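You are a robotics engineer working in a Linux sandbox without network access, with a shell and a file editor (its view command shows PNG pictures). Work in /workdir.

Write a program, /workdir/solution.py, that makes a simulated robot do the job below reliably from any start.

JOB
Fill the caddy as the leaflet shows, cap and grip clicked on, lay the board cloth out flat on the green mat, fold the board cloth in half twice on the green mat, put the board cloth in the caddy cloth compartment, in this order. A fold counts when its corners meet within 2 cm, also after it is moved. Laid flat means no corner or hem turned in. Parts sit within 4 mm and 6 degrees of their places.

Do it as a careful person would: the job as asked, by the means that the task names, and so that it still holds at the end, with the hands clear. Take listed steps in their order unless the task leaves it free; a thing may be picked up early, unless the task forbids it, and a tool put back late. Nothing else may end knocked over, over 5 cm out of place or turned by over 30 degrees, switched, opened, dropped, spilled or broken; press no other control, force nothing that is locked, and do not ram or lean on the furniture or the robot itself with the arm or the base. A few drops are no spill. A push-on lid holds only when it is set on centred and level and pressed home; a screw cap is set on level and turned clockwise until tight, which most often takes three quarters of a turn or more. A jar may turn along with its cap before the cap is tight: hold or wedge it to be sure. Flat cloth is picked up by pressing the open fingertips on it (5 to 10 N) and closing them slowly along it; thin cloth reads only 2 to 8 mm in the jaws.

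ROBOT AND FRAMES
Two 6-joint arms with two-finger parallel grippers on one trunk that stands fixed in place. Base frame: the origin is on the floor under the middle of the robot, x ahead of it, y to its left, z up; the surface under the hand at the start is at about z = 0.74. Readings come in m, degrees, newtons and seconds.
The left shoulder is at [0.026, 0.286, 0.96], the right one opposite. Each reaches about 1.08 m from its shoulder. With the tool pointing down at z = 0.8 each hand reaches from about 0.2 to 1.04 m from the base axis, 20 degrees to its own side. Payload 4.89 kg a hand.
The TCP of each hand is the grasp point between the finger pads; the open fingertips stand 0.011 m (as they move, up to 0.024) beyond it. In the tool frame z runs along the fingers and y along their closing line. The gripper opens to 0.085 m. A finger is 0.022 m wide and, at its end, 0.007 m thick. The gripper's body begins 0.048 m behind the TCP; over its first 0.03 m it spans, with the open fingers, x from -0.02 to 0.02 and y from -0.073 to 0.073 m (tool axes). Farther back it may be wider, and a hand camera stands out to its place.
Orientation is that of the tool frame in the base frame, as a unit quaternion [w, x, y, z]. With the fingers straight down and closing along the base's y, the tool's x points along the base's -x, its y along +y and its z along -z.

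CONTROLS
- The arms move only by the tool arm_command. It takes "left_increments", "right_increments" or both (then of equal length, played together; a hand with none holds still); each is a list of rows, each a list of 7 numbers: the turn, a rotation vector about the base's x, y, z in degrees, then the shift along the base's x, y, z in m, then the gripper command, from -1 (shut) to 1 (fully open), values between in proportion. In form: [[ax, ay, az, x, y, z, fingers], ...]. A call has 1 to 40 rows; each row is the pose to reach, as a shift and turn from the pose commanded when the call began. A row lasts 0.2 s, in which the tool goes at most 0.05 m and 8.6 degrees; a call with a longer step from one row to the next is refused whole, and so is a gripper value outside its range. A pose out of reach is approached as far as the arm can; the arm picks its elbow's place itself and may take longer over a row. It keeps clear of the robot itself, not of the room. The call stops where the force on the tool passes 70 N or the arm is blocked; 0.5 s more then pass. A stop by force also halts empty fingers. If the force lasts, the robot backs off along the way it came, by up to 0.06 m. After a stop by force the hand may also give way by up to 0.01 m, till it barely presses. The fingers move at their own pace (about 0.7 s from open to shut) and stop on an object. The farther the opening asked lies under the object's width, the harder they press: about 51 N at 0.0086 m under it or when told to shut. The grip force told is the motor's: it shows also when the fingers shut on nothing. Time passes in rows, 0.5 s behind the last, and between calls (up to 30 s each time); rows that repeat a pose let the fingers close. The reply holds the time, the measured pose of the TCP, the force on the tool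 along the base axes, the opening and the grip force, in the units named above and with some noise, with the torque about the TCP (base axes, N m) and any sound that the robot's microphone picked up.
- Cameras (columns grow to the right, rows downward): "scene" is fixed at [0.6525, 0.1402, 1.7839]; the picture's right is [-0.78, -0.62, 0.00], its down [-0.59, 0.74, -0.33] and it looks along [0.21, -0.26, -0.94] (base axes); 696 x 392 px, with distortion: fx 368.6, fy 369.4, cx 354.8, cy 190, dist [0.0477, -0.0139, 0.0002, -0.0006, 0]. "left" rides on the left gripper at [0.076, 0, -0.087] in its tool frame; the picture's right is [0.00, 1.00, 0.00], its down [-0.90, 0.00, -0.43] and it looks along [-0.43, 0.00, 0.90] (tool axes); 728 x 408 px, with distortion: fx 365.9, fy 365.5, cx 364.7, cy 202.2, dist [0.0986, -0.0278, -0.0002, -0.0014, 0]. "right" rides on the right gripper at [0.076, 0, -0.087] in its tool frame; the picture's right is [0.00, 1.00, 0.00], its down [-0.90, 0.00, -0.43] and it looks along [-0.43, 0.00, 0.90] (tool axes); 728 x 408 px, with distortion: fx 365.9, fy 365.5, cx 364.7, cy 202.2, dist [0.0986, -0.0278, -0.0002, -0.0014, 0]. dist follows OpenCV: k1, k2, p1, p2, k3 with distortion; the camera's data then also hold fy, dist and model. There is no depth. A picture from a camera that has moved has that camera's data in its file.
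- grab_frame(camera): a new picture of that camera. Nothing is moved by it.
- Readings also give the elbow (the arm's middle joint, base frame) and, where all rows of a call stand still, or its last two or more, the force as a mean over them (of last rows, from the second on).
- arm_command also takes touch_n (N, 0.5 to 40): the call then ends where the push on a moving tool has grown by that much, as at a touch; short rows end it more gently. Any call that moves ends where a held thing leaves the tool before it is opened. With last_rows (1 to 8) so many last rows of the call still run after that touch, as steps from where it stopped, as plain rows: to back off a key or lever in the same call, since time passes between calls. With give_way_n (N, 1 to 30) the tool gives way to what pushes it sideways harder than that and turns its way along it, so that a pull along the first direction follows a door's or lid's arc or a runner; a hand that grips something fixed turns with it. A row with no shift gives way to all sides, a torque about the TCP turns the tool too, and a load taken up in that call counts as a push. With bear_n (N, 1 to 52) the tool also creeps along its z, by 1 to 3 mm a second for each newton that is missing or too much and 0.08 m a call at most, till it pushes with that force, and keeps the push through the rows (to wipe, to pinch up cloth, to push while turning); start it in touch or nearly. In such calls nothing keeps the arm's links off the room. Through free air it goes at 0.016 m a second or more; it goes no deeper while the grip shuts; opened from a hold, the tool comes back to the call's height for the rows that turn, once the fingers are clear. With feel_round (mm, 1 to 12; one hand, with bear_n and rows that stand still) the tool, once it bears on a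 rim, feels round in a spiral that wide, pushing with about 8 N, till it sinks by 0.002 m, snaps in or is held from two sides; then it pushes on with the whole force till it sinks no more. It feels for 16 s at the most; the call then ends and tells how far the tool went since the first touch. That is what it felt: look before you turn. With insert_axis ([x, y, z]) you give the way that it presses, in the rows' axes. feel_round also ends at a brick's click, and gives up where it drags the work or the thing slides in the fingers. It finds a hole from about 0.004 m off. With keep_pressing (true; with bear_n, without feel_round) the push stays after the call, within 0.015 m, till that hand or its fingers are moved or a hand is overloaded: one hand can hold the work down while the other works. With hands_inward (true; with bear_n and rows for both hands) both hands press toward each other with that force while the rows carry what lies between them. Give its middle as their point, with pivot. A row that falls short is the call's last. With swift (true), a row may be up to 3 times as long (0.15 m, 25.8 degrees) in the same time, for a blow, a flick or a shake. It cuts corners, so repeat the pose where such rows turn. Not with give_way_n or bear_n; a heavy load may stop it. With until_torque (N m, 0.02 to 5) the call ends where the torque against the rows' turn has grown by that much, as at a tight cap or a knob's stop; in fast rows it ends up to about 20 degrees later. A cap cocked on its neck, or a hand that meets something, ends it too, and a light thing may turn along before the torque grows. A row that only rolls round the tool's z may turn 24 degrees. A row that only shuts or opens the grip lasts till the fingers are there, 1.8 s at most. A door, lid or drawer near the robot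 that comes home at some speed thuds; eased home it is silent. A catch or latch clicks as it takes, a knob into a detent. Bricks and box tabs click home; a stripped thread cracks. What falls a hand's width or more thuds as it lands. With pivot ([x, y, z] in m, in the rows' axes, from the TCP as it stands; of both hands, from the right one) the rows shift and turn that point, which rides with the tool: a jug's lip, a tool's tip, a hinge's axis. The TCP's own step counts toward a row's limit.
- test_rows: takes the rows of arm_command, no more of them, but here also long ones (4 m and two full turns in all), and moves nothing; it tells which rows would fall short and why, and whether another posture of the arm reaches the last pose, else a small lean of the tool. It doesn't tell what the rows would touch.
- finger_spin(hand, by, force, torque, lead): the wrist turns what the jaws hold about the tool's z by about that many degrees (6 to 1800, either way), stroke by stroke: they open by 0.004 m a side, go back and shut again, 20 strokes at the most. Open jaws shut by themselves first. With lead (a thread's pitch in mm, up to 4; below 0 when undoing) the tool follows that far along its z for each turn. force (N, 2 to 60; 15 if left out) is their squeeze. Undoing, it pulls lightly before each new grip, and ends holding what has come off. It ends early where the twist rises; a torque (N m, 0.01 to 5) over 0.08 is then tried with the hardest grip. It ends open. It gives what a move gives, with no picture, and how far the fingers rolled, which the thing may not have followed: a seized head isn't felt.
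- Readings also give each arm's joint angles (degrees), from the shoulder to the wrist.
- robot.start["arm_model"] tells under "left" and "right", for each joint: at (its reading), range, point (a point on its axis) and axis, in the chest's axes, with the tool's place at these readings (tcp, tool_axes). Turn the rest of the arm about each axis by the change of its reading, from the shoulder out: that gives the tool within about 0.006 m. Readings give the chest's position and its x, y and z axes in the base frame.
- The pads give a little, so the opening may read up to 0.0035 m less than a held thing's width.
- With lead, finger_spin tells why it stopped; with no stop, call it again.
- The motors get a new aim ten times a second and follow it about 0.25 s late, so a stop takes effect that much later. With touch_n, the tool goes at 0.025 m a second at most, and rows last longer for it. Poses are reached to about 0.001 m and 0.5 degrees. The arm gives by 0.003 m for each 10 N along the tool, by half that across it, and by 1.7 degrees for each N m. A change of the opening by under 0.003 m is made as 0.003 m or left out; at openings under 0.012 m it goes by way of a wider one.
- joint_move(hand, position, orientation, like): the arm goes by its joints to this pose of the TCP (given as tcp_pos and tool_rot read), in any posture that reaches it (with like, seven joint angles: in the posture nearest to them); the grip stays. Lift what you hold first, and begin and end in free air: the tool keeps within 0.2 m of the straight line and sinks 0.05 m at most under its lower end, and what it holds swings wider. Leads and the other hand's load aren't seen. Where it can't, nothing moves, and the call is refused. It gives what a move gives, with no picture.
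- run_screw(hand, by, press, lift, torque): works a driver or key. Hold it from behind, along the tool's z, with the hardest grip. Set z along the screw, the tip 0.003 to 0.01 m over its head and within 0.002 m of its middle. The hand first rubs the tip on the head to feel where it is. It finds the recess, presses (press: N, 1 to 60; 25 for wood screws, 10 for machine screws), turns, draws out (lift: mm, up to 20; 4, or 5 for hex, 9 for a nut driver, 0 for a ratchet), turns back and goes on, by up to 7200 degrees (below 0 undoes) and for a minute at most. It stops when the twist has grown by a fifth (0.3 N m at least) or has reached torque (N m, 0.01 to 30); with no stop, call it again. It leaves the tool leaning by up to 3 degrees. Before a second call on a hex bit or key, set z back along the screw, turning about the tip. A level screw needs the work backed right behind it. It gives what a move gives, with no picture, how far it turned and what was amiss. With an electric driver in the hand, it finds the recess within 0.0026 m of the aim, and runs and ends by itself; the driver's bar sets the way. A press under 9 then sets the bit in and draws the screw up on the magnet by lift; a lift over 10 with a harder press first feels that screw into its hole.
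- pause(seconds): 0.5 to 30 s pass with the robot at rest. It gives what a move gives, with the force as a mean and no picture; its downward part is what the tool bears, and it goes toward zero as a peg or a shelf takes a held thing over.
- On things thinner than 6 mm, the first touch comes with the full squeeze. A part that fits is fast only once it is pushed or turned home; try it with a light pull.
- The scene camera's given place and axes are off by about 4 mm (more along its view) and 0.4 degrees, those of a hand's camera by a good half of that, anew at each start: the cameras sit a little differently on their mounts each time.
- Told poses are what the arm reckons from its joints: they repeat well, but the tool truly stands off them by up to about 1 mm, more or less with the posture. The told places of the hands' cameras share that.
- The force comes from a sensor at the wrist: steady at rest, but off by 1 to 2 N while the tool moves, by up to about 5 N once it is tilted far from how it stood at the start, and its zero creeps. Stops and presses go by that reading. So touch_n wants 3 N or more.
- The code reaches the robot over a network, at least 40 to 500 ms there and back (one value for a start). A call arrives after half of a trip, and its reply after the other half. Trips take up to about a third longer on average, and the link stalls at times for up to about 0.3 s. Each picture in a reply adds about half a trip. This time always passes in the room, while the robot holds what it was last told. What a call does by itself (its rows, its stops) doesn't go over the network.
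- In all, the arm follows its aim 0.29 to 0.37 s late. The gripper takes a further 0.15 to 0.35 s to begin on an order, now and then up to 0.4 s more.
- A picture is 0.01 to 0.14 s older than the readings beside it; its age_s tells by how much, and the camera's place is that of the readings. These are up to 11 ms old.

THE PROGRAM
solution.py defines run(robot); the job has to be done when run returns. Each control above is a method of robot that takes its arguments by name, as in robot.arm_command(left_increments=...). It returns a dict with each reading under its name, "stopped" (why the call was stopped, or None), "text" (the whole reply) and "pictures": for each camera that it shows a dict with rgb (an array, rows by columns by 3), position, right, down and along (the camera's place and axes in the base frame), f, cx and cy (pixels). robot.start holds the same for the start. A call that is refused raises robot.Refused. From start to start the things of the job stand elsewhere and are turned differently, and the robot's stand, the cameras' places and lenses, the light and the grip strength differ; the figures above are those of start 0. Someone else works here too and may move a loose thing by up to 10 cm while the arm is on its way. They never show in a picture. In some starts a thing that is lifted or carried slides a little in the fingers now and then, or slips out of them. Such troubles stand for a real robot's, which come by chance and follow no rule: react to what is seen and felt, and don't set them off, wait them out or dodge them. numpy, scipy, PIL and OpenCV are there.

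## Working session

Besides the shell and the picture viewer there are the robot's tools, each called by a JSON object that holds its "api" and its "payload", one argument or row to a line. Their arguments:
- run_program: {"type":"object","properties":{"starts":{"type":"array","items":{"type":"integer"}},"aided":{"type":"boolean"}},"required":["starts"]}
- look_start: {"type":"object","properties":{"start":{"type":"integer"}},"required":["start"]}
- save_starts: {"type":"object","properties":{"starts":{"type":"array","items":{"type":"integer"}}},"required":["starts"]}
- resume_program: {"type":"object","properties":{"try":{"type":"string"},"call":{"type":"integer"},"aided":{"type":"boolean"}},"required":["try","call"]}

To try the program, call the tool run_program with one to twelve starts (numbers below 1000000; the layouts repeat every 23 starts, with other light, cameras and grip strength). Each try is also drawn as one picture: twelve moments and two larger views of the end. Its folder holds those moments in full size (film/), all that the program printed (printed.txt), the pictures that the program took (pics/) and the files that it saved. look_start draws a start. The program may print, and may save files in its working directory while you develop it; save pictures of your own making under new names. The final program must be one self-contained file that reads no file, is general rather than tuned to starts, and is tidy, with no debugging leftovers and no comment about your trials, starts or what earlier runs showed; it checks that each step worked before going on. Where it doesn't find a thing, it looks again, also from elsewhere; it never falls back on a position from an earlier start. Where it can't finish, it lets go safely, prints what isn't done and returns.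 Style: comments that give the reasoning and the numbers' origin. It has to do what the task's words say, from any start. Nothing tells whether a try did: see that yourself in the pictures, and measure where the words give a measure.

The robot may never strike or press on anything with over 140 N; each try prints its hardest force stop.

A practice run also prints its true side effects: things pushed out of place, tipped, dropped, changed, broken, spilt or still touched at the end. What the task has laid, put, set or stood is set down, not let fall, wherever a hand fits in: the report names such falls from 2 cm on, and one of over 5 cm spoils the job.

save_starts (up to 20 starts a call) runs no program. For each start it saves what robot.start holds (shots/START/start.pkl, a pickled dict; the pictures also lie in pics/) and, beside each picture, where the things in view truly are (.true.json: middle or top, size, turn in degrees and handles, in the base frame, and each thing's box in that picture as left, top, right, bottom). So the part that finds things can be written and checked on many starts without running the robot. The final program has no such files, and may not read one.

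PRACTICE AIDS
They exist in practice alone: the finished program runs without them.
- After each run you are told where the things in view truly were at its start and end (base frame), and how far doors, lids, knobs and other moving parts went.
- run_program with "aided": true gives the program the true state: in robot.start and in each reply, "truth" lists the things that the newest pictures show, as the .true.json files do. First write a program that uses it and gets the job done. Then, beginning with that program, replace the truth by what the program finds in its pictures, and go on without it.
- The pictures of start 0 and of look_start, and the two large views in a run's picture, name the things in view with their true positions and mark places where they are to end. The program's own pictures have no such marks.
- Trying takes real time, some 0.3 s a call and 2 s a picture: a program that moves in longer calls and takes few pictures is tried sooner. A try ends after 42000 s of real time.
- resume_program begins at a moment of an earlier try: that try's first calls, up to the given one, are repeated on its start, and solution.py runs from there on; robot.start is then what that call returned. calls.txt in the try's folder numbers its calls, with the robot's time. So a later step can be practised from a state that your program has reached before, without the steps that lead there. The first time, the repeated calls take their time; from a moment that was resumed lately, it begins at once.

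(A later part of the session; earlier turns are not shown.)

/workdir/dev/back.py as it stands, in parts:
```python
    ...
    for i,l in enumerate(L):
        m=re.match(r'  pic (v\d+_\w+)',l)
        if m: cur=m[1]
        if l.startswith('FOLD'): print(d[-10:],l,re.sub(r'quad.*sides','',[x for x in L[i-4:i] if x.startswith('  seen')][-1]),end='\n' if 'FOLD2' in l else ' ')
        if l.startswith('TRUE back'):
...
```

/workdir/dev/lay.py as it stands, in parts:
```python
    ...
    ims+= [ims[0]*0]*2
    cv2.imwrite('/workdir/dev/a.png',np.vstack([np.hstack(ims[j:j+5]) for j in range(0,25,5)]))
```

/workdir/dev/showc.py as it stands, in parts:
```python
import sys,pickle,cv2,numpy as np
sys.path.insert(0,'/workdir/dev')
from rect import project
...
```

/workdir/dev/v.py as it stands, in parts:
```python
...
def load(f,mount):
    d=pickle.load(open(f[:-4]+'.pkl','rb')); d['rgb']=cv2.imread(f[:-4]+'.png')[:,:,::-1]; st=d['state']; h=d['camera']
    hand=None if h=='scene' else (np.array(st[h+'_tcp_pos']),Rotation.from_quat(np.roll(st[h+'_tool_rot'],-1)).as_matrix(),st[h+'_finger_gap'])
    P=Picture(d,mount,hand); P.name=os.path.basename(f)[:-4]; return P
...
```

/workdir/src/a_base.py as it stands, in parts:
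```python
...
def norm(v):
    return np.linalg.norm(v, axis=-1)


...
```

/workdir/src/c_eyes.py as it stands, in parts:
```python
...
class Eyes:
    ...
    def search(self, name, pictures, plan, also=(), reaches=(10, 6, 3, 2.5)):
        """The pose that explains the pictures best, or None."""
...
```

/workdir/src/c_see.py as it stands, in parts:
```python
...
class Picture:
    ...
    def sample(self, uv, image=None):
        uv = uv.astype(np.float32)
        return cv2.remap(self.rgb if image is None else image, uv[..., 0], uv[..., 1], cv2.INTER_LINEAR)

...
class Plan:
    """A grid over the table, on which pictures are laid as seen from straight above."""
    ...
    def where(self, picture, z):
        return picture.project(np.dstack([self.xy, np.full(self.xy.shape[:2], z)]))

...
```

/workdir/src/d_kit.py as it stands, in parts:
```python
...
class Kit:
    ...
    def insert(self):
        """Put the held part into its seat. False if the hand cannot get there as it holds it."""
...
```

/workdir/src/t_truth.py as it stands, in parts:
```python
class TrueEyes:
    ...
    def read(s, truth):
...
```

```bash
cd /workdir && cat > dev/layers.py <<'EOF'
import sys,glob,re,ast,numpy as np
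np.set_printoptions(linewidth=200)
for d in sorted(glob.glob('/workdir/runs/%s_start*'%sys.argv[1])):
    last=None; order=None; strips=[]
    try: L=open(d+'/log.txt').read().split('\n')
    except FileNotFoundError: continue
    for l in L:
        if l.startswith('  strip'): strips.append(round(1000*float(l.split()[-1])))
        m=re.match(r'TRUE (\w+) (\d+) (\[\[.*\]\]) open',l)
        if m:
            C=np.array(ast.literal_eval(m[3])); tag=m[1]
            if tag=='look': last=C
            if order is not None and tag in ('fold1','turned','FOLD2','fold2','edge','over','STOWED','stowed'):
                D=C[order]
                if tag=='fold1': print(d[-11:],m[2],'\n   fold1 upper-lower L',((D[0]-D[1])*1000).round().astype(int),'R',((D[3]-D[2])*1000).round().astype(int), 'flat z',z)
                else: print('   %-7s'%tag,' '.join('%4d%4d%4d |'%tuple(q) for q in ((D-D.mean(0))*1000).round().astype(int)),'max %d'%(1000*max(np.linalg.norm(a-b) for a in C for b in C)), strips if tag=='turned' else '')
        if l.startswith('FLAT') and last is not None:
            c=last-last.mean(0); f=lambda sx,sy:int(np.argmax(c[:,0]*sx+c[:,1]*sy))
            order=[f(1,1),f(-1,1),f(-1,-1),f(1,-1)]; strips=[]; z=((last[order,2]-0.742)*1000).round().astype(int)
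EOF
python3 dev/layers.py '07[346]'
```

```text
/073_start1 851 
   fold1 upper-lower L [6 3 4] R [-2  4  1] flat z [3 1 1 1]
/073_start1 1024 
   fold1 upper-lower L [2 4 3] R [2 2 0] flat z [5 1 1 1]
073_start10 253 
   fold1 upper-lower L [-2  5  1] R [1 3 0] flat z [ 1  1 11  1]
073_start10 447 
   fold1 upper-lower L [-2  2  1] R [-1 -1  1] flat z [1 1 3 1]
073_start11 295 
   fold1 upper-lower L [-19  11  -4] R [ 1 13 11] flat z [ 1  1  2 10]
073_start11 486 
   fold1 upper-lower L [-5  7  1] R [3 8 9] flat z [7 1 1 9]
073_start12 281 
   fold1 upper-lower L [-3  3  1] R [2 0 1] flat z [1 1 1 1]
073_start12 432 
   fold1 upper-lower L [ 4 -4  2] R [-4 -2  1] flat z [2 1 1 1]
/073_start2 229 
   fold1 upper-lower L [-2  6  1] R [2 3 0] flat z [1 1 2 1]
/073_start2 406 
   fold1 upper-lower L [-2  4  1] R [2 3 0] flat z [2 1 1 1]
/073_start5 299 
   fold1 upper-lower L [ 2 -4  2] R [-6 -2  1] flat z [1 1 1 2]
/073_start5 482 
   fold1 upper-lower L [ 2 -3  1] R [-3 -3  1] flat z [1 1 1 1]
/073_start8 293 
   fold1 upper-lower L [0 6 5] R [3 4 3] flat z [7 1 2 2]
/073_start8 470 
   fold1 upper-lower L [0 4 4] R [0 2 3] flat z [2 2 1 2]
074_start10 345 
   fold1 upper-lower L [-2  5  1] R [ 1 10  0] flat z [1 1 1 1]
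   turned   -15  -2  -1 |   -4   3  -7 |    6   2  -4 |   15  -4  11 | max 32 []
   fold2     -5   0  -1 |    4  -2  -1 |    5   4   0 |   -5  -3   4 | max 12 
074_start13 279 
   fold1 upper-lower L [-2  1  7] R [-1 -1  4] flat z [10  1  1  3]
   turned   -28  -6   5 |   -4   3  -2 |   14   6  -3 |   20  -4   1 | max 48 []
   fold2     -5   0  -3 |    1  -1  -2 |    3   5   0 |    2  -5   5 | max 11 
/074_start2 231 
   fold1 upper-lower L [-3  6  0] R [-4  7 12] flat z [ 1  1  1 11]
   turned    29  30   9 |  -44 -30 -11 |  -37 -28 -11 |   51  28  13 | max 115 []
   fold2     15  40  -1 |  -21 -36   0 |  -11 -32  -3 |   18  28   5 | max 84 
/074_start2 531 
   fold1 upper-lower L [1 3 1] R [ 3 -3  2] flat z [1 1 1 1]
   turned   -21  -3   2 |    2   1  -7 |   14  -3  -2 |    4   4   6 | max 35 []
   fold2     -7   3  -4 |    6  -3  -4 |    5  -3   7 |   -2   4   3 | max 17 
/074_start3 286 
   fold1 upper-lower L [ 5 -2  2] R [-1 -3  2] flat z [1 1 1 5]
   turned   -13  -1   0 |   -5   7  -1 |    9  -1  -1 |   10  -4   1 | max 23 []
   fold2     -3   2  -7 |    1   2  -5 |    0   0   5 |    1  -3   6 | max 14 
/074_start3 608 
   fold1 upper-lower L [-1 -2  2] R [-3 -2  5] flat z [1 1 1 4]
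   turned    -8  -8  -3 |   -7   2  -4 |    3   4   1 |   13   1   4 | max 23 []
   fold2     -2  -2  -4 |    3   0  -2 |    0   3   0 |    0   1   6 | max 10 
/074_start5 307 
   fold1 upper-lower L [-1 -2  4] R [-7 -1 12] flat z [ 3  1  1 13]
   turned   -16   1   2 |   -6   1  -6 |    2   2  -3 |   18  -3   7 | max 34 []
   fold2     -3  -2  -6 |    3   1  -4 |    2   3  -1 |   -2  -2  10 | max 16 
/074_start8 696 
   fold1 upper-lower L [5 0 1] R [ 3 -2 12] flat z [1 1 3 7]
   turned   -21  -7  -4 |   -6   2  -6 |   -4   5   3 |   30   1   9 | max 53 []
   fold2     -2  -2  -6 |    4  -2  -4 |    1   5   0 |   -4  -1  10 | max 16 
/074_start8 1384 
   fold1 upper-lower L [-3  7 -1] R [-2 10  7] flat z [ 3  3  6 11]
   turned   -15 -14 -13 |   -2   3  -5 |    5   9   0 |   11   4  20 | max 45 []
   fold2      7 -12  -3 |    5   3  -5 |    4   8   2 |  -15   2   8 | max 28 
/076_start0 423 
   fold1 upper-lower L [-2  6  1] R [0 3 2] flat z [1 8 1 1]
   turned   -23   4   4 |   -6  10  15 |    7  -3 -15 |   23 -12  -4 | max 49 [12, 20]
   FOLD2     -9   5   1 |  -16  11   1 |   13  -4  -2 |   10 -11   0 | max 34 
   edge      -9  10   1 |  -14  12   3 |   13  -8  -3 |    9 -15  -1 | max 36 
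   over     -18  10   6 |    1   9   9 |    1  -8 -17 |   15 -10   2 | max 38 
   STOWED   -17  12   1 |   -9  10   2 |   20 -10  -3 |    4 -10   0 | max 43 
/076_start0 1698 
   fold1 upper-lower L [-2  4  0] R [4 6 5] flat z [7 1 4 4]
   turned   -16  -8  -4 |  -17   4  -4 |   11   8  -1 |   21  -3   7 | max 40 [10, 31]
   FOLD2     -4  -2  -3 |    3  -2  -3 |    3   4  -2 |   -3  -1   6 | max 11 
   edge      -5   5  -2 |    5  -1  -2 |    4   0  -1 |   -3  -4   6 | max 12 
   over     -11  -6  -3 |  -13   6  -3 |    7   5  -3 |   18  -5   8 | max 34 
   STOWED   -11   2  -2 |    4   2  -2 |    7   0  -2 |    2  -3   7 | max 18 
076_start15 385 
   fold1 upper-lower L [-2  4  3] R [0 5 3] flat z [9 1 6 1]
076_start15 1094 
   fold1 upper-lower L [ 32 -16   8] R [  1 -14   2] flat z [13  1  3  4]
076_start15 1301 
   fold1 upper-lower L [ 8 -6  4] R [-2 -6  0] flat z [ 8  1 12  5]
/076_start3 259 
   fold1 upper-lower L [1 3 2] R [-2  5 19] flat z [ 1  1  9 17]
   turned   -14  -1  -6 |   -7  12  -5 |   -2  -3   3 |   23  -9   8 | max 40 [10, 18]
   FOLD2      0  -7  -6 |    2   8  -6 |   -1   3  -4 |   -3  -4  18 | max 26 
   edge       2   8  -7 |    2   5  -5 |   -1  -3  -3 |   -4 -11  16 | max 30 
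   over      -5   7  -3 |   -6   4  -5 |   -5  -4  -1 |   18  -8   9 | max 30 
   STOWED    -3   8  -7 |    0   4  -7 |    3  -3  -3 |   -2  -8  17 | max 28 
/076_start3 657 
   fold1 upper-lower L [ 2 -3  0] R [1 1 0] flat z [1 1 1 1]
/076_start3 891 
   fold1 upper-lower L [0 1 1] R [2 6 0] flat z [1 1 1 1]
   turned   -10  -5   0 |   -4   3  -6 |    4   9   0 |    8  -8   7 | max 20 [16]
   FOLD2     -4  -5  -1 |    3  -3   0 |    0  12   0 |    3  -6   3 | max 18 
   edge      -3   5  -1 |    2   2  -1 |   -2   5   0 |    1 -13   1 | max 18 
   over      -6   5   1 |   -2   3  -6 |    1   3  -1 |    5 -12   8 | max 21 
   STOWED    -6   7   0 |    4   4  -1 |    5   2   0 |   -1 -12   1 | max 19 
/076_start4 842 
   fold1 upper-lower L [26 28 -2] R [10  9  5] flat z [1 1 1 7]
   turned   -13  -8  -9 |  -17 -15   7 |    9  14  -7 |   22   8  10 | max 45 [12, 26]
   FOLD2      5  -7  -3 |   -8 -12  -1 |    8  12  -2 |   -6   8   7 | max 28 
   edge       8  -3  -4 |   -5 -11  -2 |    8   9  -1 |  -10   6   6 | max 23 
   over      -5  -2 -11 |  -13 -13   0 |    2   8  -9 |   15   7  19 | max 39 
   STOWED     7  -3  -3 |   -4 -12  -1 |    9   7  -1 |  -11   8   7 | max 22 
/076_start9 281 
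   fold1 upper-lower L [-4  4  7] R [ 3  4 11] flat z [4 1 6 7]
   turned   -24  -7  -1 |   -6   0  -3 |    8   5  -1 |   22   2   5 | max 47 [12, 19]
   FOLD2     -3  -2  -5 |    1  -2  -4 |    3   3  -3 |    0   0  11 | max 16 
   edge      -3   2  -5 |    1   1  -4 |    2   1  -2 |   -1  -2  10 | max 15 
   over     -12   0  -1 |   -1   1  -2 |    1   1  -2 |   13  -3   4 | max 25 
   STOWED   -11   4  -4 |   -2   2  -3 |    8  -2  -1 |    4  -3   8 | max 20 
/076_start9 1031 
   fold1 upper-lower L [ 6 -2  6] R [-4 -2  4] flat z [ 1  6 13  2]
   turned   -20  -5  -6 |   -3  -1  -5 |    0   2   5 |   23   5   5 | max 45 [9, 29]
   FOLD2    -11   1  -5 |    3  -5   0 |    7   3  -1 |    3   1   6 | max 18 
   edge      -2   3  -3 |    0  -2  -2 |    3   1  -2 |    0  -2   6 | max 10 
   over      -5   3   0 |   -4  -4  -4 |   -3  -2  -2 |   13   3   6 | max 20 
   STOWED    -5   3  -4 |   -1   0  -2 |    5  -3  -4 |    0   1   8 | max 13 
```

```bash
cd /workdir && cat > dev/stacks.py <<'EOF'
import sys,glob,re,ast,numpy as np,cv2
sys.path.insert(0,'/workdir/dev'); from back import *
tags=sys.argv[2].split(','); tiles=[]
for d in sorted(glob.glob('/workdir/runs/%s_start*'%sys.argv[1])):
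    try: L=open(d+'/log.txt').read().split('\n')
    except FileNotFoundError: continue
    for l in L:
        m=re.match(r'  pic (v\d+_\w+)',l)
        if m: cur=m[1]
        if l.startswith('  seen'): seen=l
        m=re.match(r'TRUE (\w+) (\d+) (\[\[.*\]\]) open',l)
        if m and m[1] in tags:
            C=np.array(ast.literal_eval(m[3])); P,k=load(d,cur)
            q=np.array(ast.literal_eval(re.search(r'quad (\[\[.*\]\])',seen)[1])); c=q.mean(0)
            plan=Plan(c-0.095,c+0.095,0.0005); z=C[:,2].min()+0.002
            im=np.clip(P.sample(plan.where(P,z))[::-1,::-1,::-1]*200,0,255).astype(np.uint8)[:380,:380].copy()
            for a in C: cv2.circle(im,(int(379-(a[1]-plan.low[1])/plan.cell),int(379-(a[0]-plan.low[0])/plan.cell)),2,(255,0,0),-1)
            d3=max(norm(a-b) for a in C for b in C); d2=max(norm((a-b)[:2]) for a in C for b in C)
            cv2.putText(im,'%s %s 2D %d 3D %d'%(d.split('/')[-1].replace('start',''),m[2],d2*1000,d3*1000),(40,300),0,0.55,(0,0,0),2)
            print(d[-11:],m[1],m[2],'2D %d 3D %d'%(d2*1000,d3*1000),re.sub(r'quad.*sides','',seen)); tiles.append(im)
n=int(sys.argv[3]) if len(sys.argv)>3 else 4
while len(tiles)%n: tiles.append(0*tiles[0])
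cv2.imwrite('/workdir/dev/a.png',np.vstack([np.hstack(tiles[i:i+n]) for i in range(0,len(tiles),n)]))
EOF
python3 dev/stacks.py '076' FOLD2,STOWED
```

```text
/076_start0 FOLD2 494 2D 34 3D 34   seen area 0.0223  [145 152 154 149] missing [ 8  2 11  2]
/076_start0 STOWED 580 2D 43 3D 43   seen area 0.0235  [150 158 158 150] missing [ 8  9 14  5]
/076_start0 FOLD2 1770 2D 9 3D 11   seen area 0.0223  [147 147 149 154] missing [3 2 3 1]
/076_start0 STOWED 1874 2D 18 3D 18   seen area 0.0221  [148 148 146 152] missing [2 1 4 0]
/076_start3 FOLD2 329 2D 14 3D 26   seen area 0.0221  [155 150 141 152] missing [10  4  5  3]
/076_start3 STOWED 432 2D 16 3D 28   seen area 0.0227  [150 150 152 151] missing [2 2 7 2]
/076_start3 FOLD2 951 2D 18 3D 18   seen area 0.0228  [149 150 157 151] missing [ 8  3  5 12]
/076_start3 STOWED 1025 2D 19 3D 19   seen area 0.0222  [148 155 149 145] missing [8 6 3 2]
/076_start4 FOLD2 908 2D 28 3D 28   seen area 0.0223  [144 153 149 154] missing [6 6 4 6]
/076_start4 STOWED 1014 2D 22 3D 22   seen area 0.0212  [144 144 150 147] missing [3 7 4 9]
/076_start9 FOLD2 355 2D 7 3D 16   seen area 0.0223  [146 150 151 152] missing [0 4 2 5]
/076_start9 STOWED 477 2D 19 3D 20   seen area 0.0229  [148 154 152 152] missing [0 1 6 1]
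/076_start9 FOLD2 1105 2D 18 3D 18   seen area 0.0224  [149 154 149 148] missing [2 6 3 3]
/076_start9 STOWED 1220 2D 11 3D 13   seen area 0.0228  [146 155 151 152] missing [2 1 5 1]
```

View /workdir/dev/a.png

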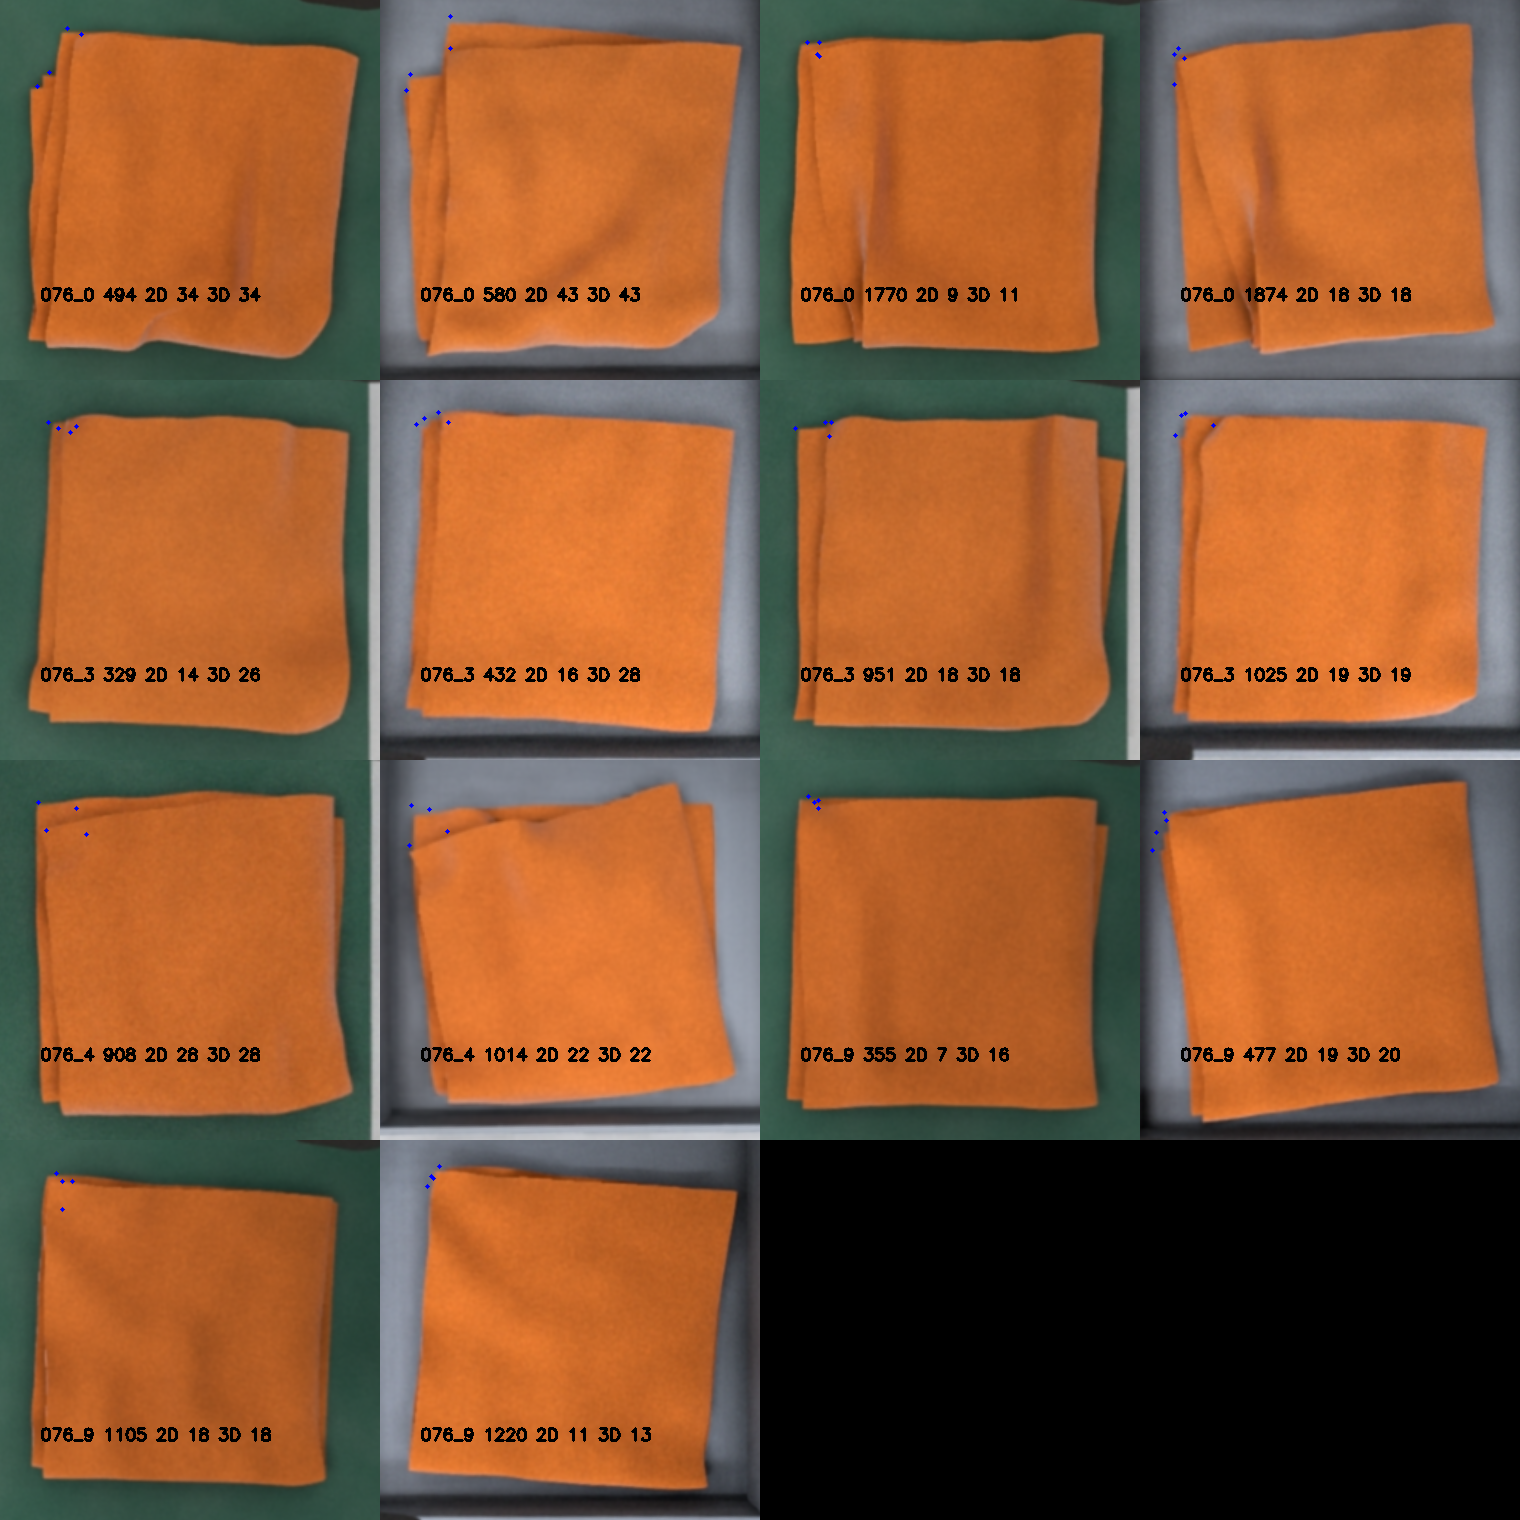

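```bash
cd /workdir && cat > dev/curl.py <<'EOF'
import sys,glob,re,ast,numpy as np
for d in sorted(glob.glob('/workdir/runs/%s_start*'%sys.argv[1])):
    try: L=open(d+'/log.txt').read().split('\n')
    except FileNotFoundError: continue
    hist=[[] for _ in range(4)]; C=None; pend=[]; op=None; done=False
    for l in L:
        m=re.match(r'TRUE look (\d+) (\[\[.*\]\]) open ([\d.]+)',l)
        if m:
            for k,dist,h,s in pend: hist[k].append('%s%s%d%s'%(op,h[0],dist*1000,s))
            pend=[]; C=np.array(ast.literal_eval(m[2])); t=m[1]; op='?'
            A=sum(C[i-1,0]*C[i,1]-C[i,0]*C[i-1,1] for i in range(4))/2; face='+' if A>0.015 else '-' if A<-0.015 else '~'
        if l.startswith('  pinched') and C is not None:
            for h,p,g in ast.literal_eval(l[10:]):
                dist=np.linalg.norm(C[:,:2]-p[:2],axis=1); k=dist.argmin()
                if dist[k]<0.07 and g>0.001: pend.append((k,dist[k],h,face))
        if l.startswith('OPEN'): op='O'
        if l.startswith('SHAKE'): op='S'
        if l.startswith('HANG'): op='E' if float(l.split()[1])>0.29 else 'H'
        if l.startswith('FLAT') and not done:
            c=C-C.mean(0); f=lambda sx,sy:int(np.argmax(c[:,0]*sx+c[:,1]*sy)); done=True
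            print(d[-11:],t,face,' | '.join('%s z%2d %s'%(n,1000*(C[k,2]-0.742)+0.5,' '.join(hist[k])) for n,k in zip(['FL','NL','NR','FR'],[f(1,1),f(-1,1),f(-1,-1),f(1,-1)])))
EOF
python3 dev/curl.py '07[0-6]'
```

```text
/072_start0 398 + FL z 2 ?l25~ ?l36- | NL z 1 ?l50~ ?l35- | NR z 3 ?l13~ ?l23- ?r34- | FR z 1 ?l25- ?r47-
/072_start1 244 - FL z 1 ?l20~ ?l39- | NL z 1 ?l35+ | NR z 1 ?l40~ ?r32+ | FR z 1 ?r36-
072_start10 258 - FL z 1 ?l26- | NL z 2 ?l34+ | NR z 1 ?r35+ | FR z 1 ?l12~ ?r43-
/072_start2 203 - FL z 1 ?l36- | NL z 1 ?l24~ ?l35+ | NR z 1 ?r34+ | FR z 1 ?r18-
/072_start3 219 - FL z 1 ?l34- | NL z 1 ?l34+ | NR z 1 ?r35+ | FR z 2 ?l26~ ?r30-
/072_start4 573 + FL z15 ?l44~ ?r27+ ?l24~ ?l23~ ?l31+ | NL z 7 ?l32~ ?l23~ ?l38+ ?l34- | NR z 1 ?r38+ ?r35+ ?r35- | FR z 1 ?r34+
/072_start7 282 - FL z 1 ?l47- | NL z 1 ?l41+ | NR z 1 ?r38+ | FR z 1 ?l38~ ?r39-
/072_start9 443 + FL z 1 ?l33+ ?l20+ ?l19+ | NL z 1 ?l37- ?l36- ?l34- | NR z 9 ?l38~ ?r12- ?r14- ?r39- | FR z 5 ?r34+ ?r32+ ?r54+
/073_start1 823 - FL z 3 ?l25- ?l14~ ?l35~ ?l23- ?l29+ | NL z 1 ?l20~ ?l24- ?l33- ?l5~ ?r32+ ?l32+ | NR z 1 ?l26~ ?l21- ?r39- ?r35- ?r32+ ?r37+ | FR z 1 ?l38~ ?l9- ?l32- ?l32- ?l35+ ?r34+
073_start10 218 - FL z 1 ?l26- | NL z 1 ?l31+ | NR z11 ?r36+ | FR z 1 ?l12~ ?r49-
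073_start11 264 - FL z 1 ?l36- | NL z 1 ?l32+ | NR z 2 ?r34+ | FR z10 ?l38~ ?r31-
073_start12 250 - FL z 1 ?l35- | NL z 1 ?l32+ | NR z 1 ?r34+ | FR z 1 ?l22~ ?r52-
/073_start2 201 - FL z 1 ?l36- | NL z 1 ?l25~ ?l34+ | NR z 2 ?r35+ | FR z 1 ?r20-
/073_start5 271 - FL z 1 ?l37- | NL z 1 ?l14- ?l35+ | NR z 1 ?l23~ ?r38- ?r36+ | FR z 2 ?r37-
/073_start8 264 + FL z 7 ?l23- | NL z 1 ?l35- | NR z 2 ?r34- | FR z 2 ?l24~ ?r48-
074_start10 314 - FL z 1 ?l38- ?l37- | NL z 1 ?l32+ ?l36+ | NR z 1 ?r22+ ?r44+ | FR z 1 ?l13~ ?r48- ?r44-
074_start13 248 + FL z10 ?l24- | NL z 1 ?l34- | NR z 1 ?r35- | FR z 3 ?l25~ ?r47-
/074_start2 198 - FL z 1 ?l38- | NL z 1 ?l34+ | NR z 1 ?r34+ | FR z11 ?l24~ ?r18-
/074_start3 252 + FL z 1 ?l32+ | NL z 1 ?l33- ?l36- | NR z 1 ?l26~ ?r29- ?r22- | FR z 5 ?r33+
/074_start5 279 + FL z 3 ?l45+ | NL z 1 ?l44- ?l37- | NR z 1 ?l24~ ?r52- ?r35- | FR z13 ?r43+
/074_start8 662 + FL z 1 ?l30~ ?l33+ ?l34+ ?l36+ ?l34+ ?l35+ | NL z 1 ?l43- ?l37- ?l35- ?l35- ?l36- ?l34- | NR z 3 ?r27- ?r25- ?r2- ?r24- ?r18- ?r27- | FR z 7 ?r34+ ?r30+ ?r28+ ?r28+ ?r28+
/076_start0 387 + FL z 1 Hl36~ Hl38- | NL z 8 Sl26- Hl37- | NR z 1 Hr33- | FR z 1 Ol16~ Sl22~ Hr60~
076_start15 340 - FL z 9 Sl43~ | NL z 1 Hl31~ | NR z 6 Sl20+ Hr39~ | FR z 1 Ol11~
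/076_start3 220 - FL z 1 Hl31- | NL z 1 Hl40+ | NR z 9 Hr32+ | FR z17 Ol26~ Hr32-
/076_start4 809 - FL z 1 Hl53~ Sl23~ Er12~ Hr47~ Hl64~ El29~ Hl36~ | NL z 1 Hl43~ Sl60~ Hl21+ | NR z 1 Ol44~ Hr65~ El22~ Sl24~ Er31~ Hr34+ | FR z 7 Hr36- Sl9~ Hr30~
/076_start9 245 + FL z 4 Hl34- | NL z 1 Hl36- | NR z 6 Hr38- | FR z 7 Ol24~ Hr41-
```

```bash
cd /workdir && cat > dev/curl2.py <<'EOF'
import sys,glob,re,ast,numpy as np
for d in sorted(glob.glob('/workdir/runs/%s_start*'%sys.argv[1])):
    try: L=open(d+'/log.txt').read().split('\n')
    except FileNotFoundError: continue
    hist=[[] for _ in range(4)]; C=None; zs=[0]*4
    for l in L:
        m=re.match(r'TRUE look (\d+) (\[\[.*\]\]) open ([\d.]+)',l)
        if m:
            C=np.array(ast.literal_eval(m[2])); t=m[1]
            A=sum(C[i-1,0]*C[i,1]-C[i,0]*C[i-1,1] for i in range(4))/2; face='+' if A>0.015 else '-' if A<-0.015 else '~'
            if abs(A)>0.04:
                for k in range(4):
                    if C[k,2]>0.74: z=1000*(C[k,2]-0.742)+0.5; hist[k].append('%s%d'%(face,z)); zs[k]=max(zs[k],z*(abs(A)>0.08))
        if l.startswith('  pinched') and C is not None:
            for h,p,g in ast.literal_eval(l[10:]):
                dist=np.linalg.norm(C[:,:2]-p[:2],axis=1); k=dist.argmin()
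                if dist[k]<0.07 and g>0.001: hist[k].append('[%s%d g%d]'%(h[0],dist[k]*1000,round(g*1000)))
        if l.startswith('DRAW'):
            for k in np.argsort(-C[:,0])[:2]: hist[k].append('D')
    for k in range(4):
        if zs[k]>6: print(d[-11:],k,' '.join(hist[k]))
EOF
python3 dev/curl2.py '07[2-6]'
```

```text
072_start10 3 [l12 g8] [r43 g2] +2 +2 +2 -1 -1 D -1 -1 D -1 -1 -1 -1 D -1 -1 -1 -1 D -1 -1 [r32 g2] +7 +7
/072_start4 0 [l44 g8] [r27 g3] [l24 g8] [l23 g3] +12 [l31 g2] -1 +13 +13 D +14 +14 D +15 +15 +10 +10 D +9 [l31 g2] -1 -1 +9 +9 D +9 [l37 g2] -1
/072_start4 1 [l32 g8] [l23 g2] [l38 g2] +7 -1 -1 D -1 [l34 g2] +7 +7 [l37 g2] +5 -1 -1 D -9 -9 [l31 g2] +4 -1 -1 D -1
/072_start7 3 [l38 g2] [r39 g2] -1 -1 D -1 -1 -1 -1 D -18 -18 [r29 g2] +1 +1 [r35 g2] +3 +3
/072_start9 0 +3 [r34 g2] -8 +23 [r32 g8] +9 [r54 g3] -14 +5 +5 D +5 +7 D +6 +7 D +7
/072_start9 3 [l38 g2] [r12 g3] +22 -4 [r14 g2] +33 +8 -1 [r39 g7] +9 [r33 g2] +7 [r36 g2] +6
/073_start1 0 [l26 g9] [l21 g2] [r39 g2] +4 -1 -1 [r35 g2] +11 +11 [r32 g2] +7 +7 +6 +6 [r37 g2] -1 -1 [r36 g2] -1 -1
/073_start1 1 [l20 g2] [l24 g2] [l33 g6] [l5 g8] +27 [r32 g2] +13 +13 +17 +17 +11 +11 +27 +27 +4 +4 [l32 g2] -1 -1 [l31 g2] -1 -1
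/073_start1 2 [l25 g2] [l14 g8] [l35 g3] [l23 g6] +1 [l29 g8] +1 +1 +7 +7 +1 +1 +1 +1 +1 +1 -3 -3 -3 -3 -6 -6 -5 -5
073_start10 0 -1 +16 [r36 g8] -11 -11 [r36 g2] -3 -3
073_start11 2 [l36 g2] +6 -1 -1 -1 -1 -1 -7
073_start11 3 [l38 g2] [r31 g3] +11 -9 -9 -10 -8 -8 -9
/073_start3 3 [l26 g2] [r26 g2] +2 -1 -1 [r23 g6] +12 +12 +12 +12 +12 +12 +12 +12 +12 +12 +12 +12 +12 +12 +12 +12 +12 +12 +12 +12 +12 +12 +12 +12 +12 +12 +12 +12 +12 +12 +12 +12 +12 +12 +12 +12 +12 +12 +12 +12 +12 +12
/073_start8 0 -10 [l23 g2] +4 +4 +7 +3 +3 +2 +2
074_start13 0 -1 [l24 g2] -2 -1 +6 +6 +10 [l14 g2] [l47 g2] [l26 g1] [l22 g2] [l27 g2] [l25 g3]
/074_start2 3 [l24 g2] -1 [r18 g8] +2 -13 -13 -11 [l17 g8] [l52 g2] [l66 g2] +2 -1 -1 -1
/074_start5 0 +1 [r43 g2] +12 +12 +13
/074_start8 0 [r34 g2] +2 +2 [r30 g2] +3 +3 [r28 g2] +3 +3 [r28 g2] +3 +3 [r28 g2] +7 +7 +7 [l15 g2] [l39 g2] -1 -1 -3
/074_start8 1 [l30 g1] [l33 g2] +3 +3 [l34 g2] +1 +1 [l36 g2] +1 +1 [l34 g2] +1 +1 [l35 g2] +1 +1 +1 [l12 g3] [l10 g7] [l69 g6] [l65 g3] [r4 g2] -11 -11 -11
/074_start8 2 [l43 g2] -1 [l37 g2] -1 -1 [l35 g2] -1 -1 [l35 g2] -1 -1 [l36 g5] -1 -1 [l34 g2] +1 [l25 g7] [l24 g3] +14 +14 [r35 g2] -6
/076_start0 1 [l26 g2] -1 [l37 g2] +8 [l59 g8] [l56 g3] +27 +1 [l25 g2] +10 +10 D +5 [l34 g3] -0 +7 +7 D +6 [l34 g2] -0 +6 +6 D +4 [l38 g2] -1
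/076_start0 2 -1 [r33 g2] +1 [r21 g3] [l42 g2] +19 [l52 g4] +25 -1 -1 [l37 g2] +0 -4 -4 D -3 [l35 g2] +0 -5 -5 D -3 [l35 g2] +1 -5 -5 D -7
076_start15 0 [l20 g7] [r39 g7] -6 +19 [l24 g2] -16 +14 +14 [l29 g2] -1 [l35 g2] -1 +3 +3 [l37 g2] -1
076_start15 1 [l31 g4] -1 [l69 g3] [l29 g2] [l42 g2] +4 -5 [l33 g2] -6 -6 D -7 -12 -12 D -13 [l33 g2] -6 -6 D -8
076_start15 2 [l43 g2] -5 -5 D -9 [l35 g6] [r31 g2] +21 -1 [r37 g4] -1 -1 D -8 -1 -1 D -4 -1 -1 D -5
076_start15 3 [l11 g4] -1 -1 D -1 [r45 g5] [r38 g6] [r29 g2] +5 [r29 g9] -29 +26 +26 [r28 g2] -1 [r36 g2] -3 [r24 g6] +3 +3 [r34 g2] -12
/076_start3 0 +3 [r32 g2] -9 [l58 g2] +1 +1 D +1 +1 +1 D +1
/076_start3 3 [l26 g2] [r32 g8] +8 -19 -19 D -17 [l16 g1] [r68 g2] +1 +1 D +1 +1 +1 D +1
/076_start4 3 [r36 g1] [l9 g7] [r30 g2] -6 -6 D -7
/076_start9 0 -2 [l34 g3] +8 +8 D +4 -9 -9 [l33 g6] +6
/076_start9 1 -12 -1 -1 [l36 g2] +1 [l12 g3] [r48 g7] -1 -1 [r34 g2] +13
/076_start9 2 -0 -1 -1 [r38 g2] +6 [r41 g2] +1 +1 D +2
/076_start9 3 [l24 g2] -6 [r41 g7] +9 +9 D +7 [r21 g3] [l21 g3] [l19 g7] [l41 g3] [l34 g2] +3 +3 D +1
```

```bash
cd /workdir && for d in runs/07[346]_start*; do awk -v d=$d '/^FOLD1/{p=1;print d} /^FOLD2|SPOILT/{if(p)print; p=0} p&&/^  pinched|LOST|strip|more tilt/{print}' $d/log.txt; done | cut -c1-150 | head -150; grep -l "FOLD2" runs/*/log.txt | tr '\n' ' '
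```

```text
runs/073_start1
  pinched [('left', [0.8402, 0.112, 0.7434], 0.0016)]
SPOILT
runs/073_start1
  pinched [('left', [0.8408, 0.1078, 0.7436], 0.0021)]
SPOILT
runs/073_start10
  pinched [('left', [0.8385, 0.11, 0.7435], 0.0019)]
SPOILT
runs/073_start10
  pinched [('left', [0.8394, 0.1097, 0.7437], 0.0019)]
SPOILT
runs/073_start11
  pinched [('left', [0.8374, 0.1122, 0.7443], 0.0019)]
SPOILT
runs/073_start11
  pinched [('left', [0.8374, 0.1078, 0.7442], 0.0019)]
SPOILT
runs/073_start12
  pinched [('left', [0.8379, 0.0599, 0.7447], 0.0017)]
SPOILT
runs/073_start12
  pinched [('left', [0.8391, 0.0608, 0.7439], 0.002)]
SPOILT
runs/073_start2
  pinched [('left', [0.8393, 0.1087, 0.7436], 0.0068)]
SPOILT
runs/073_start2
  pinched [('left', [0.8382, 0.1081, 0.7436], 0.0054)]
SPOILT
runs/073_start5
  pinched [('left', [0.8395, 0.0088, 0.7432], 0.0023)]
SPOILT
runs/073_start5
  pinched [('left', [0.8386, 0.0089, 0.7432], 0.002)]
SPOILT
runs/073_start8
  pinched [('left', [0.8393, 0.0578, 0.7437], 0.0017)]
SPOILT
runs/073_start8
  pinched [('left', [0.8404, 0.0581, 0.7437], 0.0017)]
SPOILT
runs/074_start10
  pinched [('left', [0.8417, 0.1066, 0.7433], 0.0057)]
  pinched [('right', [0.706, 0.1073, 0.7476], 0.0076)]
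FOLD2 [0.013]
runs/074_start13
  pinched [('left', [0.8404, 0.1072, 0.7436], 0.0022)]
  pinched [('right', [0.7083, 0.1112, 0.7475], 0.0025)]
FOLD2 [0.012]
runs/074_start2
  pinched [('left', [0.8385, 0.1093, 0.7444], 0.0017)]
  pinched [('right', [0.7044, 0.1095, 0.7476], 0.0054)]
FOLD2 [0.084]
runs/074_start2
  pinched [('left', [0.8401, 0.107, 0.7436], 0.002)]
  pinched [('right', [0.7058, 0.1093, 0.7471], 0.0048)]
FOLD2 [0.017]
runs/074_start3
  pinched [('left', [0.8422, 0.2085, 0.7431], 0.0022)]
  pinched [('right', [0.7074, 0.2067, 0.748], 0.0025)]
   more tilt 0.7746 0.2076 0.9000 0 38
FOLD2 [0.014]
runs/074_start3
  pinched [('left', [0.8402, 0.2033, 0.7432], 0.0022)]
  pinched [('right', [0.7064, 0.2046, 0.748], 0.0068)]
   more tilt 0.7733 0.2039 0.9000 0 38
FOLD2 [0.011]
runs/074_start5
  pinched [('left', [0.8394, 0.0082, 0.7429], 0.0023)]
  pinched [('right', [0.7034, 0.0077, 0.7476], 0.0023)]
FOLD2 [0.016]
runs/074_start8
  pinched [('left', [0.8386, 0.0591, 0.7436], 0.002)]
  pinched [('right', [0.703, 0.0586, 0.7491], 0.0061)]
FOLD2 [0.016]
runs/074_start8
  pinched [('left', [0.8393, 0.0547, 0.7435], 0.0017)]
  pinched [('right', [0.7077, 0.0587, 0.7488], 0.0071)]
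FOLD2 [0.028]
runs/076_start0
  strip [0.8406 0.0589] 0.0115
  strip [0.8406 0.0589] 0.0205
  pinched [('left', [0.8439, 0.0592, 0.7433], 0.002)]
  pinched [('right', [0.71, 0.0577, 0.7467], 0.002)]
FOLD2 [0.034] 494 area 0.0223
runs/076_start0
  strip [0.8388 0.0581] 0.0105
  strip [0.8393 0.0581] 0.0310
  pinched [('left', [0.8426, 0.0572, 0.7433], 0.002)]
  pinched [('right', [0.7055, 0.0599, 0.7504], 0.0024)]
FOLD2 [0.011] 1770 area 0.0223
runs/076_start15
  strip [0.8394 0.1078] 0.0095
  strip [0.8399 0.1078] 0.0305
  pinched [('left', [0.8428, 0.1071, 0.743], 0.0051)]
  pinched [('right', [0.7079, 0.1085, 0.7477], 0.0055)]
LOST [0.0016, 0.0] stopped in row 3 (right hand): the held thing left the tool; the commanded pose is now the measured one
SPOILT
runs/076_start15
SPOILT
runs/076_start15
  strip [0.822  0.1104] 0.0000
  strip [0.8175 0.1103] 0.0120
  strip [0.8045 0.11  ] 0.0180
  pinched [('left', [0.8071, 0.1103, 0.743], 0.002)]
SPOILT
runs/076_start3
  strip [0.8401 0.2077] 0.0095
  strip [0.8406 0.2077] 0.0180
  pinched [('left', [0.8435, 0.2065, 0.7433], 0.0022)]
  pinched [('right', [0.7085, 0.2065, 0.748], 0.0032)]
   more tilt 0.7758 0.2064 0.9000 0 38
FOLD2 [0.027] 329 area 0.0221
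runs/076_start3
  strip [0.837  0.2069] 0.0170
  pinched [('left', [0.8401, 0.2065, 0.7432], 0.0022)]
  pinched [('right', [0.7062, 0.2055, 0.7484], 0.0072)]
   more tilt 0.7731 0.2059 0.9000 0 38
LOST [0.0022, 0.0022] stopped in row 5 (right hand): the held thing left the tool; the commanded pose is now the measured one
SPOILT
runs/076_start3
  strip [0.839  0.2067] 0.0160
  pinched [('left', [0.8417, 0.2062, 0.7433], 0.0022)]
  pinched [('right', [0.7056, 0.2067, 0.748], 0.0029)]
   more tilt 0.7735 0.2064 0.9000 0 38
FOLD2 [0.018] 951 area 0.0228
runs/076_start4
  strip [0.837  0.1067] 0.0125
  strip [0.8365 0.1067] 0.0265
  pinched [('left', [0.8395, 0.1063, 0.7438], 0.0015)]
  pinched [('right', [0.7053, 0.1079, 0.7477], 0.0032)]
FOLD2 [0.029] 908 area 0.0223
runs/076_start9
  strip [0.8385 0.0083] 0.0115
  strip [0.8385 0.0083] 0.0190
  pinched [('left', [0.8411, 0.007, 0.7424], 0.002)]
  pinched [('right', [0.7052, 0.009, 0.7474], 0.0028)]
FOLD2 [0.016] 355 area 0.0223
runs/076_start9
  strip [0.8366 0.0103] 0.0090
  strip [0.8371 0.0103] 0.0290
  pinched [('left', [0.8403, 0.0113, 0.7428], 0.0012)]
  pinched [('right', [0.7025, 0.0082, 0.747], 0.0028)]
FOLD2 [0.019] 1105 area 0.0224
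runs/074_start10/log.txt runs/074_start13/log.txt runs/074_start2/log.txt runs/074_start3/log.txt runs/074_start5/log.txt runs/074_start8/log.txt runs/076_start0/log.txt runs/076_start3/log.txt runs/076_start4/log.txt runs/076_start9/log.txt 
```

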